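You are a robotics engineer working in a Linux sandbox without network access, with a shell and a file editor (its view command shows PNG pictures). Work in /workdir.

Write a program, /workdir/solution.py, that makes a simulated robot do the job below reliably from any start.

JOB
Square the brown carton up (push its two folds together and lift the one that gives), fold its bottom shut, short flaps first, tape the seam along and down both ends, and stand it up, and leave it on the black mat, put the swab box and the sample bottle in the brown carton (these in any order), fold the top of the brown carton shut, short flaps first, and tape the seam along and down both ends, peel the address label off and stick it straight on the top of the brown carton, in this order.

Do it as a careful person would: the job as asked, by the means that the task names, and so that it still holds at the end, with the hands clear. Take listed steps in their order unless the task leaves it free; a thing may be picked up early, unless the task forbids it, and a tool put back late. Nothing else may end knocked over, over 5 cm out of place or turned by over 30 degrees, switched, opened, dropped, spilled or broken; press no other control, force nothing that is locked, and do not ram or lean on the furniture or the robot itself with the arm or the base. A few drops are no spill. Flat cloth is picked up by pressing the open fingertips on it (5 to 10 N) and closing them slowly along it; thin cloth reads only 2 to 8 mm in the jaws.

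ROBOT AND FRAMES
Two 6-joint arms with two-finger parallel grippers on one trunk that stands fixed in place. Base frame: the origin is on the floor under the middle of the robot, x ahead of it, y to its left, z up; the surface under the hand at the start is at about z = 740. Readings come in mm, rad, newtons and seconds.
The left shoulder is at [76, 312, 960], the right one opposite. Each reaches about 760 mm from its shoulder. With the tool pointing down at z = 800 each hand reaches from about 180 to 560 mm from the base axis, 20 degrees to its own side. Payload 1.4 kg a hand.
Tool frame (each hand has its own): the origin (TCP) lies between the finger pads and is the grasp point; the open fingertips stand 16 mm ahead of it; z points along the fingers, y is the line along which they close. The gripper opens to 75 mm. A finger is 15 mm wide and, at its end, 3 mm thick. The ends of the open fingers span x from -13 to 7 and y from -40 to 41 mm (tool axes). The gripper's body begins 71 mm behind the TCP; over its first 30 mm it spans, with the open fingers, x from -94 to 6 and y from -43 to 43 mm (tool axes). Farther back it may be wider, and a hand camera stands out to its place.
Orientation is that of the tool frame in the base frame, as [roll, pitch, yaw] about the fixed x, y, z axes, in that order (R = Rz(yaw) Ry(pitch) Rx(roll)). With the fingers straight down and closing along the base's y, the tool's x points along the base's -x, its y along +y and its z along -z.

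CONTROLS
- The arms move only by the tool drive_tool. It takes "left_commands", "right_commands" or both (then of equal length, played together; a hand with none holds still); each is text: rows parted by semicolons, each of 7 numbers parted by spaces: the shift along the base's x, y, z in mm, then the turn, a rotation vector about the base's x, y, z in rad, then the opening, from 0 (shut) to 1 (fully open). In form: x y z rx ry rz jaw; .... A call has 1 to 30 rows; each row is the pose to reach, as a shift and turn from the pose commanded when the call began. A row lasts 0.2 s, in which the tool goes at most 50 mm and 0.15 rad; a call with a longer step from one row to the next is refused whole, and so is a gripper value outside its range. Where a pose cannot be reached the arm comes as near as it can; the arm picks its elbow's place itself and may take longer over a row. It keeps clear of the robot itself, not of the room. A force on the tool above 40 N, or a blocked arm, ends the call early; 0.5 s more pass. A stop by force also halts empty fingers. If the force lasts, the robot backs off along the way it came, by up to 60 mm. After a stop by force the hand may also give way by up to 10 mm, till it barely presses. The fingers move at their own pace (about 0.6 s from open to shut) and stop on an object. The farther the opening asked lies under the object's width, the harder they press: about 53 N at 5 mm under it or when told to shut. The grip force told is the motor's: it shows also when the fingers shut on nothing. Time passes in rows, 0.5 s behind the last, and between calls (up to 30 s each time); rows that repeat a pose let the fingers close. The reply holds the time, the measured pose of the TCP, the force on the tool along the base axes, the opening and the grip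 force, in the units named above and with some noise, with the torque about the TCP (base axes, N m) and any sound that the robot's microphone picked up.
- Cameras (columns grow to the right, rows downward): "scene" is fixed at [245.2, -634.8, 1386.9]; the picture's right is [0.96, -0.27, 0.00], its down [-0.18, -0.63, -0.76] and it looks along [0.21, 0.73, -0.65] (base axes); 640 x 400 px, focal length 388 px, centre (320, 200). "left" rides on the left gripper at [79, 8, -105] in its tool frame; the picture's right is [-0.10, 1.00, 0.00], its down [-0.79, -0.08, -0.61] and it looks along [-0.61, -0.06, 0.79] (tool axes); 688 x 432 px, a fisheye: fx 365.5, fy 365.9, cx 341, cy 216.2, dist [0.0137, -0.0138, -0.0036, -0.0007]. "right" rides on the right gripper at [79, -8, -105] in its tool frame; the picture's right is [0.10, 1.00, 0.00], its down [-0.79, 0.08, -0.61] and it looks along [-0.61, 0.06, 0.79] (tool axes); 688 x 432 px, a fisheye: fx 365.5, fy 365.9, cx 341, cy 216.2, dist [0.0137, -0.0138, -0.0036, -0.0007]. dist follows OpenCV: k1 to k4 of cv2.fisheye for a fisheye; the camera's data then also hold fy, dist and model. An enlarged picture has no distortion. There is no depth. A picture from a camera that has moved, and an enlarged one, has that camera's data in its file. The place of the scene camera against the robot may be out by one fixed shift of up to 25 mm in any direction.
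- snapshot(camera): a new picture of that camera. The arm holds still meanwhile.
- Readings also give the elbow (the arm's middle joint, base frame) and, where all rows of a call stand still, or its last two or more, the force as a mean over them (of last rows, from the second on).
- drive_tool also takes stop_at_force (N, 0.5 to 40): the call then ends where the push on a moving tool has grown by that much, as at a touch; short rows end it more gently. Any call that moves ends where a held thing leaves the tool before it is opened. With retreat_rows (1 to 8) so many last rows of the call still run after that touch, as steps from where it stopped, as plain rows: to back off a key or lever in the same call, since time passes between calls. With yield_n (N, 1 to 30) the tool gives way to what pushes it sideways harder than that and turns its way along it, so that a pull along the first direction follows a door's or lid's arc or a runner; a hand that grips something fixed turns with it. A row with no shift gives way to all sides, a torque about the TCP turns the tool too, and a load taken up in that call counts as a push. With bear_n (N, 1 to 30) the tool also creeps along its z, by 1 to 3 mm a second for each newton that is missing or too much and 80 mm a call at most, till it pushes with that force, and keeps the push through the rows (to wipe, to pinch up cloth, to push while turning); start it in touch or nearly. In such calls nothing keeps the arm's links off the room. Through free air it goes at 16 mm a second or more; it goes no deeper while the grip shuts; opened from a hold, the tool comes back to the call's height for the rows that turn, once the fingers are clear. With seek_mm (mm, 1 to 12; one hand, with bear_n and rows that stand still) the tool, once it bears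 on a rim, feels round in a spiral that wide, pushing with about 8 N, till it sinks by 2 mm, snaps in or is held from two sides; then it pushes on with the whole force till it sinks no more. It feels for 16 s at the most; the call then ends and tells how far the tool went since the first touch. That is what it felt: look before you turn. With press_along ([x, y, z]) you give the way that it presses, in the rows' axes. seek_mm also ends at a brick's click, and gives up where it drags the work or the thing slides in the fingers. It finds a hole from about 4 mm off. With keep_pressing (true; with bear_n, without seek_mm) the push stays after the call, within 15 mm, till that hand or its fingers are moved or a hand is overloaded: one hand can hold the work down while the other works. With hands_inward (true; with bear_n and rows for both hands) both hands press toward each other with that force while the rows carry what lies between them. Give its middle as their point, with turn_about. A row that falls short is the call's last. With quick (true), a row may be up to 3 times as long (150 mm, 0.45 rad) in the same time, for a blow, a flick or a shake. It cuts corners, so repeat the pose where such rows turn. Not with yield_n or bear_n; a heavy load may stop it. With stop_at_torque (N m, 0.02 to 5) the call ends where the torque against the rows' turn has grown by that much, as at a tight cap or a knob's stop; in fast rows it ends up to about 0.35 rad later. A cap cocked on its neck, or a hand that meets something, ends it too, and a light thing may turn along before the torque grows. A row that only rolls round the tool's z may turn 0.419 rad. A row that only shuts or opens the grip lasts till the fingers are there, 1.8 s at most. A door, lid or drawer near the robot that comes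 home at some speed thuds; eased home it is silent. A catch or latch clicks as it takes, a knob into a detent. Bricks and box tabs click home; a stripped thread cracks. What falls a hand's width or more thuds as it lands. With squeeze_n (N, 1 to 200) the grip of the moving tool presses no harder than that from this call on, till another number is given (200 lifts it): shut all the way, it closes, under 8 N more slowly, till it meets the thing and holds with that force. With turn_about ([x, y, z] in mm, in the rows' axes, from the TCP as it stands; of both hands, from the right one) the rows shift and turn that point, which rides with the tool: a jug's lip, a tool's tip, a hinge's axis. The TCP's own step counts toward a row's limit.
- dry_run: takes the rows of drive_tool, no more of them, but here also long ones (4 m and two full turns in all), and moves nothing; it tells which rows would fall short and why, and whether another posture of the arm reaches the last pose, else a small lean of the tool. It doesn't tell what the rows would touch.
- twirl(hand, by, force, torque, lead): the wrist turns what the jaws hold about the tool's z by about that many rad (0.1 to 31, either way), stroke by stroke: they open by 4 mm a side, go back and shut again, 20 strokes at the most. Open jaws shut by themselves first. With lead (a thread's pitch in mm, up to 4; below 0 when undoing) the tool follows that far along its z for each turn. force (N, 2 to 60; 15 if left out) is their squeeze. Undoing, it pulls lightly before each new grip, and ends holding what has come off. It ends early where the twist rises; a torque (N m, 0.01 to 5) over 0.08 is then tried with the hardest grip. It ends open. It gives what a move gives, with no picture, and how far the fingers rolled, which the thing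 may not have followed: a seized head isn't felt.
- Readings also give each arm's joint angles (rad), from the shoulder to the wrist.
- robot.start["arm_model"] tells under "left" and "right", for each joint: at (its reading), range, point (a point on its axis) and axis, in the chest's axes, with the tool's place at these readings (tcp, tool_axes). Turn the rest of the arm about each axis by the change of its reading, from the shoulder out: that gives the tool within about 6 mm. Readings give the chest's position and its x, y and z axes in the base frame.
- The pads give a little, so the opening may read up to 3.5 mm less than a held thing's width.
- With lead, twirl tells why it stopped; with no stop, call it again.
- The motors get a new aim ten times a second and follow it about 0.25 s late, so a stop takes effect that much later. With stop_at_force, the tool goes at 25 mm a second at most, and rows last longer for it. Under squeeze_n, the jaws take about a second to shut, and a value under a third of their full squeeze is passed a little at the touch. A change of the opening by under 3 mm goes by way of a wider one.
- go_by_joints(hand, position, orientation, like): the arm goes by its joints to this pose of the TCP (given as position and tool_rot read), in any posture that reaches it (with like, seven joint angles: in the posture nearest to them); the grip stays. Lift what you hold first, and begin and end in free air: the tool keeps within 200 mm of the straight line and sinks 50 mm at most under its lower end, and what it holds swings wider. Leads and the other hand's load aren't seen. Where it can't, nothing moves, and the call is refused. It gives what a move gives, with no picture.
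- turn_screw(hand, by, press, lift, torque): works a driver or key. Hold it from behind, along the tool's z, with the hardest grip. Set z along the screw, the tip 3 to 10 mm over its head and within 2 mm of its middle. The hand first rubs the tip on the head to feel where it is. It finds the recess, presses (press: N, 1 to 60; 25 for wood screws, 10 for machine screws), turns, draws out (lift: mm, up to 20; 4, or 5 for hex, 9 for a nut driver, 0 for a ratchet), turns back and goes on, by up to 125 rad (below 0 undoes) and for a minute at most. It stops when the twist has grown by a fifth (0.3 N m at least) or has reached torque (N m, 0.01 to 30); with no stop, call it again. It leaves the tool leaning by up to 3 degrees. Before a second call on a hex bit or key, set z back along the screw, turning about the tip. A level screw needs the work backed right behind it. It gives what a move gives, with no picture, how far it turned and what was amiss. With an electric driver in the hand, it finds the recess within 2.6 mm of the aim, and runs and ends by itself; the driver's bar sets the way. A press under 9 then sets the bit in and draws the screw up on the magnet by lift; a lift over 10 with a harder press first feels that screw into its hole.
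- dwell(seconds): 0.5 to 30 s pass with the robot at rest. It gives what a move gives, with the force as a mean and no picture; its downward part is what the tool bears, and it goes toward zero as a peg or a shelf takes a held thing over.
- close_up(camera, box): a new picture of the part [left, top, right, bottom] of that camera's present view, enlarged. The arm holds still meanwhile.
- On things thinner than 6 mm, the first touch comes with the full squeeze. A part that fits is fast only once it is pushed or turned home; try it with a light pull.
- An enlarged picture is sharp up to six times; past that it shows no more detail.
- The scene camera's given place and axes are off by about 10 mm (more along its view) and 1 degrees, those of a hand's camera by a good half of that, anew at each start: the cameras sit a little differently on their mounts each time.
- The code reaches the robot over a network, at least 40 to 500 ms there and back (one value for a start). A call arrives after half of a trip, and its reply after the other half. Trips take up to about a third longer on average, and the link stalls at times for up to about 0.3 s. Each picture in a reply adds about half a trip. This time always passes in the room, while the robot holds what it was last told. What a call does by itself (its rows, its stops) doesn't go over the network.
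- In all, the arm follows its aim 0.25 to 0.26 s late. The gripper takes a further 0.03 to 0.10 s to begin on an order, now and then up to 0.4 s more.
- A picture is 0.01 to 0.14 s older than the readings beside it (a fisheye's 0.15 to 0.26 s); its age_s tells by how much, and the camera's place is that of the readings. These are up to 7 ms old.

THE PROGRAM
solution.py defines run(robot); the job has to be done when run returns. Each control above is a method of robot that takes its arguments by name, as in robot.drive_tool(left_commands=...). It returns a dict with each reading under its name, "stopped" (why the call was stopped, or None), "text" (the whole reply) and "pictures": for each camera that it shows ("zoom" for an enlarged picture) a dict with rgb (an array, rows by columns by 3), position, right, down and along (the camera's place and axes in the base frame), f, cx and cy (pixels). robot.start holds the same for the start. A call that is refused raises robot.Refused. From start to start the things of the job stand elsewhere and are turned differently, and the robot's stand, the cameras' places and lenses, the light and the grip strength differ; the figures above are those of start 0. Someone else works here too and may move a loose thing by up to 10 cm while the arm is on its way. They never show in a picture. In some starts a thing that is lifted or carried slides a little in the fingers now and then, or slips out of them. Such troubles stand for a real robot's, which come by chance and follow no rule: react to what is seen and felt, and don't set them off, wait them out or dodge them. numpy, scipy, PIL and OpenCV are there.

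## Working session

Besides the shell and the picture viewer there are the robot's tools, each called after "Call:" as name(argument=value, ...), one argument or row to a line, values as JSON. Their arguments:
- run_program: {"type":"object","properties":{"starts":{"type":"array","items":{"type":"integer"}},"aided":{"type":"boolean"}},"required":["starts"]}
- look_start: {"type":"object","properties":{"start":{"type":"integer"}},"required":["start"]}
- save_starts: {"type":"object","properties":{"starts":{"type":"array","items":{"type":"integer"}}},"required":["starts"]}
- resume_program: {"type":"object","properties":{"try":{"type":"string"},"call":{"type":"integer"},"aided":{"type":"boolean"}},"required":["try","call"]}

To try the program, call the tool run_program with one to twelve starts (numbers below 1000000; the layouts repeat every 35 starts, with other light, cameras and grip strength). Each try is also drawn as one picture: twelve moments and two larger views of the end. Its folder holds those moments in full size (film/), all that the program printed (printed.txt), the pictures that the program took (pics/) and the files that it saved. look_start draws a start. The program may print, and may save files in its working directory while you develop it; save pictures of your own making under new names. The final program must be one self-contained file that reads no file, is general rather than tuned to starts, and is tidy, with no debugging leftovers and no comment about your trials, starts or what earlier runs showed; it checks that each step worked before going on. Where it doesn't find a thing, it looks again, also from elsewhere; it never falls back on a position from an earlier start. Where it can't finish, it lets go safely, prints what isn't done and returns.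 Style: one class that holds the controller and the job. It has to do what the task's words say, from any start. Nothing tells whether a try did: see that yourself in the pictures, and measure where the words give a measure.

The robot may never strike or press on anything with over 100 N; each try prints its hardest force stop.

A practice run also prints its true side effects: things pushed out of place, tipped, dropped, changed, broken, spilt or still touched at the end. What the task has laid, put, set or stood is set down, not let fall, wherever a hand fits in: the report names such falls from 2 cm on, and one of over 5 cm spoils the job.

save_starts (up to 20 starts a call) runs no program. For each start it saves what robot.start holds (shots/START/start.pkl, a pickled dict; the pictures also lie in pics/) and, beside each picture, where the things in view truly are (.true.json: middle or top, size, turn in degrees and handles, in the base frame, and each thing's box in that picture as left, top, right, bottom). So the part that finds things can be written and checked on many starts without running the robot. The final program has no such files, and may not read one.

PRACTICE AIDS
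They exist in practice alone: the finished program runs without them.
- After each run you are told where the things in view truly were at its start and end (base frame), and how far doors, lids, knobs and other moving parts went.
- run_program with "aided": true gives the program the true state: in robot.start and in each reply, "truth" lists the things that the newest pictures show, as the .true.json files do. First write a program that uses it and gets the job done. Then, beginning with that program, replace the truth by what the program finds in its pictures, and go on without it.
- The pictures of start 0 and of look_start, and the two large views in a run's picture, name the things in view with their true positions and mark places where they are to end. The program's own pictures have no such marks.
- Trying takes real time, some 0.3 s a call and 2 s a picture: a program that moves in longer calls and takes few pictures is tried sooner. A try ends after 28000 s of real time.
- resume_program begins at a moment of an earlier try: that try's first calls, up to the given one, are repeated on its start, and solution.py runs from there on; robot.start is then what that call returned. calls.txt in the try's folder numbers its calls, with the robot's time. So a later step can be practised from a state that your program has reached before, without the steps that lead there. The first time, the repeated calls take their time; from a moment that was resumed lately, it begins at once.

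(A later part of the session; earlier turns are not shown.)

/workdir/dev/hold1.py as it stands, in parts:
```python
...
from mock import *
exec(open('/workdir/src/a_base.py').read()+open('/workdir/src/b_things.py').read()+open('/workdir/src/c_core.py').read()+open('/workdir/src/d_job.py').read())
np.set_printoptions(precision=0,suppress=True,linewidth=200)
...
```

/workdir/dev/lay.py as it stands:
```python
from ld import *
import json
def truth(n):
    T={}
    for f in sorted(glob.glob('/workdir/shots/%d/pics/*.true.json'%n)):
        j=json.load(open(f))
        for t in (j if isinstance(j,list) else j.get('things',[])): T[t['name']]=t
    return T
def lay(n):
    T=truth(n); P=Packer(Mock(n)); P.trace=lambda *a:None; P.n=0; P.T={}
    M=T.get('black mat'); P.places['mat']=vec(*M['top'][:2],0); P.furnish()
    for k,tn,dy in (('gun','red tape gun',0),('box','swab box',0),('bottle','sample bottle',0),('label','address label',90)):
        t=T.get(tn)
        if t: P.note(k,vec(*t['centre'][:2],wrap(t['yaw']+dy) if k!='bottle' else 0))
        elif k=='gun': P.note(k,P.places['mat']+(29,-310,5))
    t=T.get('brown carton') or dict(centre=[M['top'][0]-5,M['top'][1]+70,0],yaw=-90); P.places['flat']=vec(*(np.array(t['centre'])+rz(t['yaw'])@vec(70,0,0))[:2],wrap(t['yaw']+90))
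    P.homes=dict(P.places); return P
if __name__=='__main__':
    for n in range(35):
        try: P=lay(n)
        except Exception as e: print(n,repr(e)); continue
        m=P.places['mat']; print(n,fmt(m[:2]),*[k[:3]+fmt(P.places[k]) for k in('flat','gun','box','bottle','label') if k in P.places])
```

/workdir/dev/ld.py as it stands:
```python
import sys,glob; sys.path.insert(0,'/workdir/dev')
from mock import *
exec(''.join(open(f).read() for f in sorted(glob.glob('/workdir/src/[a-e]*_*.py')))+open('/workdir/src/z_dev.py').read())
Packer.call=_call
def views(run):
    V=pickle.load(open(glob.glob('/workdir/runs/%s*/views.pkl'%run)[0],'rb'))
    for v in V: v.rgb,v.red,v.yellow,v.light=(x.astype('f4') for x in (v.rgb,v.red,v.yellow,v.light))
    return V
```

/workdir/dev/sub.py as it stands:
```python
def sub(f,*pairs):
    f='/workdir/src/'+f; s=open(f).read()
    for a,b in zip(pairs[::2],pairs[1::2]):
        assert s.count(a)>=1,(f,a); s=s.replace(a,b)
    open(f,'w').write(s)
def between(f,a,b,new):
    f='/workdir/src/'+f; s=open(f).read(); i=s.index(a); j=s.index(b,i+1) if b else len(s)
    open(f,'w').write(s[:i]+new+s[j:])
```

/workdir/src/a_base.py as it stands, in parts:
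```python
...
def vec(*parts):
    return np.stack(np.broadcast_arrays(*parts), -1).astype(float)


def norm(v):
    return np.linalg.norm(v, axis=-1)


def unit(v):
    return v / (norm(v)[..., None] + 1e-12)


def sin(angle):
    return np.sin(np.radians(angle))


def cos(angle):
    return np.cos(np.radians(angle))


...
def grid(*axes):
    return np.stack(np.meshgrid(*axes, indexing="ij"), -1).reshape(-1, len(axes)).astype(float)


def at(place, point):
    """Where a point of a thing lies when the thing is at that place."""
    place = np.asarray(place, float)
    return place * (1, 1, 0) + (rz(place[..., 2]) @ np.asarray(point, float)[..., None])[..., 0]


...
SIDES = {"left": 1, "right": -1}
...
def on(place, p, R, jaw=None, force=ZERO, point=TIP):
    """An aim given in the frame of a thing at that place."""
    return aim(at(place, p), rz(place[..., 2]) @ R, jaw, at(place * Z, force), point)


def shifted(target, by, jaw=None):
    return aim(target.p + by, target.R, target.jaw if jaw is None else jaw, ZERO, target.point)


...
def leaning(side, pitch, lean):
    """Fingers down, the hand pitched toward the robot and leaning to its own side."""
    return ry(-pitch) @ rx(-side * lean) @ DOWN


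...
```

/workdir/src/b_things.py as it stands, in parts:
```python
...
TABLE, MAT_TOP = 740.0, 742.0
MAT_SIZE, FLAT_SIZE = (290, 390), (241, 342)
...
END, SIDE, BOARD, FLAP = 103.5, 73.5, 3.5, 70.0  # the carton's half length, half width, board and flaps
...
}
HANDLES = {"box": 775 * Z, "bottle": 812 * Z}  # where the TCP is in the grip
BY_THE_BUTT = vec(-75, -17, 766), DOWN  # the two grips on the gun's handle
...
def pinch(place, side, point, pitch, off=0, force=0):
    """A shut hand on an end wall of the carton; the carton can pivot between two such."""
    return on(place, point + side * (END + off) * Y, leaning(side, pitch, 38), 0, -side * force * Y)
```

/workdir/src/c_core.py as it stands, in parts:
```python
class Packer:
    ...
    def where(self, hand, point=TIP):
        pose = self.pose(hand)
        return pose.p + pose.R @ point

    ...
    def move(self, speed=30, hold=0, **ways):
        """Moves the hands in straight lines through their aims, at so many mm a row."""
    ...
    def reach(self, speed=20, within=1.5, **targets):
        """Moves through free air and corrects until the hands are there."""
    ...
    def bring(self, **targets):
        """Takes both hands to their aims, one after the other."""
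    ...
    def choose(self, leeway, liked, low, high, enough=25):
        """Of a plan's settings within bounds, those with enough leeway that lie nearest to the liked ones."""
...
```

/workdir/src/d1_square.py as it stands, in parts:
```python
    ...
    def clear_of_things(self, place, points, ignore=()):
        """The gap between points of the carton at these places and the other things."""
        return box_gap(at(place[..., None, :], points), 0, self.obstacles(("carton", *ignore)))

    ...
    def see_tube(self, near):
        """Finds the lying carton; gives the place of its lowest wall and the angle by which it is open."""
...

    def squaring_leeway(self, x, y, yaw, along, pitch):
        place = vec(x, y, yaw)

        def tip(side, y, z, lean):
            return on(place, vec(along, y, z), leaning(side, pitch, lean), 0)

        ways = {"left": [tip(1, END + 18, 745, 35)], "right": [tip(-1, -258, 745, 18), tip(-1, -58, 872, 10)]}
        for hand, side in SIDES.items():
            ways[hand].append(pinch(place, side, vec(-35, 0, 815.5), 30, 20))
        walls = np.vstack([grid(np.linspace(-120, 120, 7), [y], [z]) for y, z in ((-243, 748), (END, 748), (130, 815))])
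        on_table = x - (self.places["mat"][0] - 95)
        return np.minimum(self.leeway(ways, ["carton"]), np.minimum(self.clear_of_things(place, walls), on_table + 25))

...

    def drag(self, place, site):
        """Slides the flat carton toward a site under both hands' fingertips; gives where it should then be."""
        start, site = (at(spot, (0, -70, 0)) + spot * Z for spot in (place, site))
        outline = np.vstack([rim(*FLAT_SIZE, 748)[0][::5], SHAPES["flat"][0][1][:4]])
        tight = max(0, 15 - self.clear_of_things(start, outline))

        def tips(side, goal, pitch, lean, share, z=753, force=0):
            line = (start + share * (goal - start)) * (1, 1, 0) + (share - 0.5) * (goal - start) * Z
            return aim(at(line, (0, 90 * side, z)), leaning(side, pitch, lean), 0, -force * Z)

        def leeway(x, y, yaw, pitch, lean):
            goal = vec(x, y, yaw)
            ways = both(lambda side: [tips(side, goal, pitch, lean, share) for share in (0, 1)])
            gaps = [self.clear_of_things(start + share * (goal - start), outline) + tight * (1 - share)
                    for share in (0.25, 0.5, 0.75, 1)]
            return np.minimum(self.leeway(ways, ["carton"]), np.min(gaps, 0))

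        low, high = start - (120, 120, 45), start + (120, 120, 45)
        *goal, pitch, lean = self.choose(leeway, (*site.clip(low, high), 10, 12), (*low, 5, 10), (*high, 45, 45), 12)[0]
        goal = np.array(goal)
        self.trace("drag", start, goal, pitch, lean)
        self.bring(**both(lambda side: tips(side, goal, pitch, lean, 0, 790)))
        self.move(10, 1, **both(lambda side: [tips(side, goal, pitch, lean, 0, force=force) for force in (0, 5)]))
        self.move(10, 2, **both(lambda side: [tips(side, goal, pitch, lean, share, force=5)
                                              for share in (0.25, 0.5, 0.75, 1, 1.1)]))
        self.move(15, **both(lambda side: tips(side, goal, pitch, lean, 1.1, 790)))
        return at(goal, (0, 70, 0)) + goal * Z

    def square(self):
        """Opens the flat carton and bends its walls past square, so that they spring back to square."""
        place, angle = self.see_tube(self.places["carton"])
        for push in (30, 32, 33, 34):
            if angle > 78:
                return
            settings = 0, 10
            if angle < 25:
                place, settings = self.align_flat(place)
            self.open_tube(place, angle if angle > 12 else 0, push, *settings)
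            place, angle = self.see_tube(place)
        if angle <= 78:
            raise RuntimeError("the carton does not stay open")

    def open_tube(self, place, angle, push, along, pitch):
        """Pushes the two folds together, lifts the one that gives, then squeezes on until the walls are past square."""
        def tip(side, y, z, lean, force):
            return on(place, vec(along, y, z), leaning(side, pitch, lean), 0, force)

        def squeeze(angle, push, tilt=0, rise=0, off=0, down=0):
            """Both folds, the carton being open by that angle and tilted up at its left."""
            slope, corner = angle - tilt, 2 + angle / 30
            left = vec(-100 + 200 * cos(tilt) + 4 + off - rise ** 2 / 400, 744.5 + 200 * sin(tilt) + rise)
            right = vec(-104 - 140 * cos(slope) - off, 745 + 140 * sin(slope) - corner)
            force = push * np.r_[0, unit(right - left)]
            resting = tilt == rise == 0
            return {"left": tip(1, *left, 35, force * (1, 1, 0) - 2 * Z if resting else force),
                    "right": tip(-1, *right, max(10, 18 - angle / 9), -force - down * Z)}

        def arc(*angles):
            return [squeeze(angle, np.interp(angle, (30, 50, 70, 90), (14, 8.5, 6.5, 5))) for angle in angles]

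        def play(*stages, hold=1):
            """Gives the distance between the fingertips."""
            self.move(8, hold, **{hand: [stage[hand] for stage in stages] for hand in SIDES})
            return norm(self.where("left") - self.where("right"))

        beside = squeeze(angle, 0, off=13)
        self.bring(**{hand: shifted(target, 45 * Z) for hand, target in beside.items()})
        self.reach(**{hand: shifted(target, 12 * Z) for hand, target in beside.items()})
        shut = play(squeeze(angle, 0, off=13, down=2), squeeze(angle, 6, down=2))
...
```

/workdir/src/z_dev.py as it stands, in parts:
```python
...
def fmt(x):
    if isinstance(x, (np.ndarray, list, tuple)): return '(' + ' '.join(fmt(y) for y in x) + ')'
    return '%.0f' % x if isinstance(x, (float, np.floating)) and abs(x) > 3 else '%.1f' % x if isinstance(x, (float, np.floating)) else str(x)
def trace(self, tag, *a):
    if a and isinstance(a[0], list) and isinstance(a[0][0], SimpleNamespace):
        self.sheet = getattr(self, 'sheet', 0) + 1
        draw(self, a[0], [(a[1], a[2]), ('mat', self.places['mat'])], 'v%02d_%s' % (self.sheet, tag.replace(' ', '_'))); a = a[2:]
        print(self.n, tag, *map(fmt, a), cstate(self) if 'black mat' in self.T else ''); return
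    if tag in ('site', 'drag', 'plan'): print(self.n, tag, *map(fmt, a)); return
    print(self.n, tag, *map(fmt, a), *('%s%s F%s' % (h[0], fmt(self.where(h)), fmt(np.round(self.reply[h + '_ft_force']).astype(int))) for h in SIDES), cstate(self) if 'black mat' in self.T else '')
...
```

```bash
cd /workdir; python3 - <<'E'
import sys; sys.path.insert(0,'dev')
from sub import *
between('d1_square.py','    def squaring_leeway','    def drag','''    def squaring_leeway(self, x, y, yaw, along, pitch, left_lean, right_lean):
        place = vec(x, y, yaw)

        def tip(side, y, z, lean):
            return on(place, vec(along, y, z), leaning(side, pitch, lean), 0)

        ways = {"left": [tip(1, END + 16, 745, left_lean)],
                "right": [tip(-1, -258, 745, right_lean), tip(-1, -58, 872, 10)]}
        for hand, side in SIDES.items():
            ways[hand].append(pinch(place, side, vec(-35, 0, 815.5), 30, 20))
        walls = np.vstack([grid(np.linspace(-120, 120, 7), [y], [z]) for y, z in ((-243, 748), (END, 748), (130, 815))])
        on_table = x - (self.places["mat"][0] - 95)
        return np.minimum(self.leeway(ways, ["carton"]), np.minimum(self.clear_of_things(place, walls), on_table + 25))

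    def squaring_hands(self, place):
        """Where along the folds the tips push, the hands' pitch and leans, and the leeway that this leaves."""
        return self.choose(lambda *hands: self.squaring_leeway(*(place + 0 * hands[0][:, None]).T, *hands),
                           *SQUARING_HANDS, 14)

    def align_flat(self, place):
        """Drags the flat carton until it can be opened where it lies; gives its place."""
        mat = self.places["mat"]
        bounds = (*place[:2], 0), (mat[0] - 70, mat[1] - 60, -18), (mat[0] + 90, mat[1] + 170, 18)
        site, best = self.choose(self.squaring_leeway, *np.hstack([bounds, SQUARING_HANDS]), 20)
        for drags in range(12):
            leeway = self.squaring_hands(place)[1]
            self.trace("site", site, best, place, leeway)
            if abs(place[2]) < 20 and leeway > min(10, best - 3) - drags:
                return place
            place = self.see_tube(self.drag(place, site[:3]))[0]
        raise RuntimeError("the flat carton does not come to a place where it can be opened")

''')
between('d1_square.py','    def square(self)',None,'''    def square(self):
        """Opens the flat carton and bends its walls past square, so that they spring back to square."""
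        place, angle = self.see_tube(self.places["carton"])
        for higher in (0, -1.5, 1.5, 0, -2.5):
            if angle > 78:
                return
            if angle < 25:
                place = self.align_flat(place)
            self.open_tube(place, angle if angle > 12 else 0, higher)
            place, angle = self.see_tube(place)
        if angle <= 78:
            raise RuntimeError("the carton does not stay open")

    def open_tube(self, place, angle, higher):
        """Pushes the two folds together, lifts the one that gives, then squeezes on until the walls are past square.

        The flat carton gives only where the edges of both fingertips bear on the creases, between the two boards.
        """
        along, pitch, *leans = self.squaring_hands(place)[0]
        levels = np.array([745.0, 745.0])

        def squeeze(angle, push, tilt=0, rise=0, off=0, down=0):
            """Both folds, the carton being open by that angle and tilted up at its left."""
            slope = angle - tilt
            left = vec(along, -96 + 200 * cos(tilt) + off - rise ** 2 / 400, levels[0] + 200 * sin(tilt) + rise)
            right = vec(along, -104 - 140 * cos(slope) - off, levels[1] + 140 * sin(slope) - angle / 20)
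            force = push * unit(right - left)
            return {"left": on(place, left, leaning(1, pitch, leans[0]), 0, force - down * Z),
                    "right": on(place, right, leaning(-1, pitch, max(10, leans[1] - angle / 4)), 0, -force - down * Z)}

        def arc(*angles):
            return [squeeze(angle, np.interp(angle, (30, 50, 70, 90), (13, 8.5, 6.5, 5))) for angle in angles]

        def play(*stages, hold=1):
            """Gives the distance between the fingertips."""
            self.move(8, hold, **{hand: [stage[hand] for stage in stages] for hand in SIDES})
            return norm(self.where("left") - self.where("right"))

        beside = squeeze(angle, 0, off=15)
        self.bring(**{hand: shifted(target, 45 * Z) for hand, target in beside.items()})
        self.reach(**{hand: shifted(target, 10 * Z) for hand, target in beside.items()})
        if angle == 0:
            play(squeeze(0, 0, off=15, down=8), hold=2)
            tips = np.array([self.where(hand) for hand in SIDES])
            floors = np.where(np.abs(tips[:, 1] - self.places["mat"][1]) < MAT_SIZE[1] / 2, MAT_TOP, TABLE)
            rises = np.array([745.8, 750 + higher]) - floors - 5 * sin(np.array(leans)) - 6 * sin(pitch)
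            levels = np.minimum(tips[:, 2], 749) + np.maximum(rises, 0.5)
            self.trace("floor", along, pitch, leans, floors, list(levels * 10))
            self.reach(8, 1, **squeeze(0, 0, off=13))
            shut = play(squeeze(0, 0, off=2), squeeze(0, 6))
            self.trace("touch", shut)
            for push, rise in ((12, 0), (12, 20), (17, 22), (22, 25), (26, 40)):
                play(squeeze(0, push, rise=rise), hold=3)
                self.trace("lift", push, rise)
            span = play(squeeze(0, 17, rise=50), squeeze(10, 16, rise=25), squeeze(20, 15), *arc(30, 40, 50))
            self.trace("rock", span)
            if span > shut - 13:
                play(*arc(35, 20), squeeze(8, 8), squeeze(0, 3), squeeze(0, 0, off=15))
                return
        else:
            play(beside, squeeze(angle, 5))
        for step in range(max(70, int(angle) // 20 * 20 + 30), 111, 20):
            play(*arc(step - 10, step))
            self.trace("arc", step)
        play(squeeze(122, 6, 8), squeeze(134, 6, 16), hold=18)
        self.trace("over")
        play(squeeze(122, 3, 8), squeeze(110, 2), squeeze(98, 1), squeeze(86, 0), squeeze(84, 0, off=12))
        self.trace("off")

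''')
sub('b_things.py','HANDLES =','SQUARING_HANDS = (0, 0, 30, 28), (-40, 0, 16, 16), (40, 25, 35, 30)  # liked, least and most\nHANDLES =')
E
cat > dev/p2.py <<'E'
from lay import *
for n in (map(int,sys.argv[1:]) if sys.argv[1:] else range(35)):
    P=lay(n); m=P.places['mat']; f=P.places['flat']; place=at(f,70*Y)+f*Z
    b=(*place[:2],0),(m[0]-70,m[1]-60,-18),(m[0]+90,m[1]+170,18)
    s,best=P.choose(P.squaring_leeway,*np.hstack([b,SQUARING_HANDS]),20)
    print(n,fmt(place),fmt(P.squaring_hands(place)),'->',fmt(s),fmt(best))
E
cd dev; python3 p2.py; cd ..; ./res - 0 5
```

```text
0 (382 -87 -4) ((-0.1 0.0 30 28) -8) -> (399 -19 -5 -25 8 30 23) 21
1 (370 -5 0.0) ((-20 6 30 27) 14) -> (410 -13 -7 -21 9 32 24) 20
2 (480 70 0.0) ((-22 8 30 23) 5) -> (419 43 -9 5 4 31 26) 18
3 (380 70 0.0) ((-22 12 29 23) 14) -> (391 73 -4 -14 14 23 19) 20
4 (435 -67 58) ((-40 25 30 16) -243) -> (396 1.5 -6 -26 9 27 24) 20
5 (456 -28 26) ((-0.9 17 30 24) -8) -> (400 -5 -9 8 5 29 27) 14
6 (321 80 6) ((-0.1 0.0 30 28) -22) -> (366 65 -1.3 -26 8 29 25) 6
7 (402 -6 -1.0) ((-36 7 29 27) 14) -> (380 8 -1.4 -21 8 28 26) 20
8 (430 70 0.0) ((-22 12 30 23) 14) -> (413 61 -7 -30 6 31 23) 20
9 (437 -39 -1.0) ((-29 5 30 28) -8) -> (404 -2.0 -10 -5 5 28 27) 15
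10 (456 59 21) ((-3 10 31 20) -0.8) -> (430 47 -4 0.4 6 27 29) 21
11 (509 -41 -28) ((-31 14 28 28) -8) -> (441 -15 -9 3 6 28 27) 20
12 (498 -83 12) ((-5 7 30 23) -17) -> (419 -112 -14 -8 2.5 33 20) 17
13 (445 -35 9) ((19 0.0 30 24) -19) -> (422 -10 -10 -22 7 30 24) 20
14 (407 -12 33) ((-38 9 30 28) -22) -> (382 8 -2.6 -7 12 24 22) 16
15 (427 -36 9) ((-17 1.3 30 28) -8) -> (426 31 -8 7 7 30 28) 20
16 (540 -203 -26) ((-40 25 23 28) -60) -> (516 -112 -12 6 15 21 22) 18
17 (426 51 11) ((14 2.3 30 18) 4) -> (393 79 -5 -23 7 28 24) 22
18 (357 -27 -9) ((-0.1 0.0 30 28) -22) -> (362 40 -0.7 -18 5 27 25) 3
19 (485 -61 12) ((-6 3 30 22) -5) -> (435 -53 -11 8 0.3 24 28) 21
20 (428 -27 22) ((5 6 30 21) -2.3) -> (388 -13 1.5 -32 9 29 25) 24
21 (430 120 0.0) ((-38 18 23 25) 14) -> (392 116 -2.0 -32 11 27 23) 20
22 (380 70 0.0) ((10 0.0 22 28) -4) -> (411 38 -13 -29 12 21 25) 13
23 (471 9 25) ((-38 14 30 29) -8) -> (400 -15 -6 6 7 29 28) 21
24 (399 90 -8) ((-18 15 17 28) 14) -> (379 65 -0.7 -26 5 23 28) 21
25 (453 -125 11) ((-27 14 30 24) -8) -> (422 -104 -5 -12 5 29 29) 23
26 (343 -55 116) ((-40 16 30 16) -636) -> (356 12 0.9 -26 8 30 24) -1.9
27 (474 -26 11) ((39 12 22 29) -1.8) -> (401 -4 -6 -24 10 29 23) 20
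28 (430 120 0.0) ((-22 12 30 23) 14) -> (402 107 -6 -25 8 29 24) 21
29 (396 10 -17) ((-9 1.1 30 28) -12) -> (379 41 -1.9 -9 8 25 24) 15
30 (461 -11 -14) ((-35 14 18 28) 14) -> (402 12 -4 -26 9 27 24) 21
31 (325 64 1.0) ((-0.8 0.3 30 28) -22) -> (363 124 -0.5 -25 11 27 23) 7
32 (480 70 0.0) ((-14 6 25 24) 0.6) -> (440 49 -12 6 1.8 25 30) 18
33 (480 -30 0.0) ((-22 12 30 23) 14) -> (440 -44 -9 -4 1.9 28 27) 20
34 (480 120 0.0) ((-20 13 30 24) 14) -> (443 96 -8 -0.7 6 30 27) 20
1728 solution.py
```

```bash
cd /workdir; ls; wc -l src/*
```

```text
build
dev
last
logs
pics
res
runs
shots
solution.py
src
start0
view
  366 src/a_base.py
   82 src/b_things.py
  447 src/c_core.py
   86 src/d0_survey.py
  149 src/d1_square.py
  123 src/d2_pick.py
   87 src/d3_carry.py
   67 src/d4_fold.py
   94 src/d5_tape.py
  106 src/d6_load.py
   31 src/d9_work.py
    3 src/e_run.py
   22 src/hook.py
   65 src/z_dev.py
 1728 total
```

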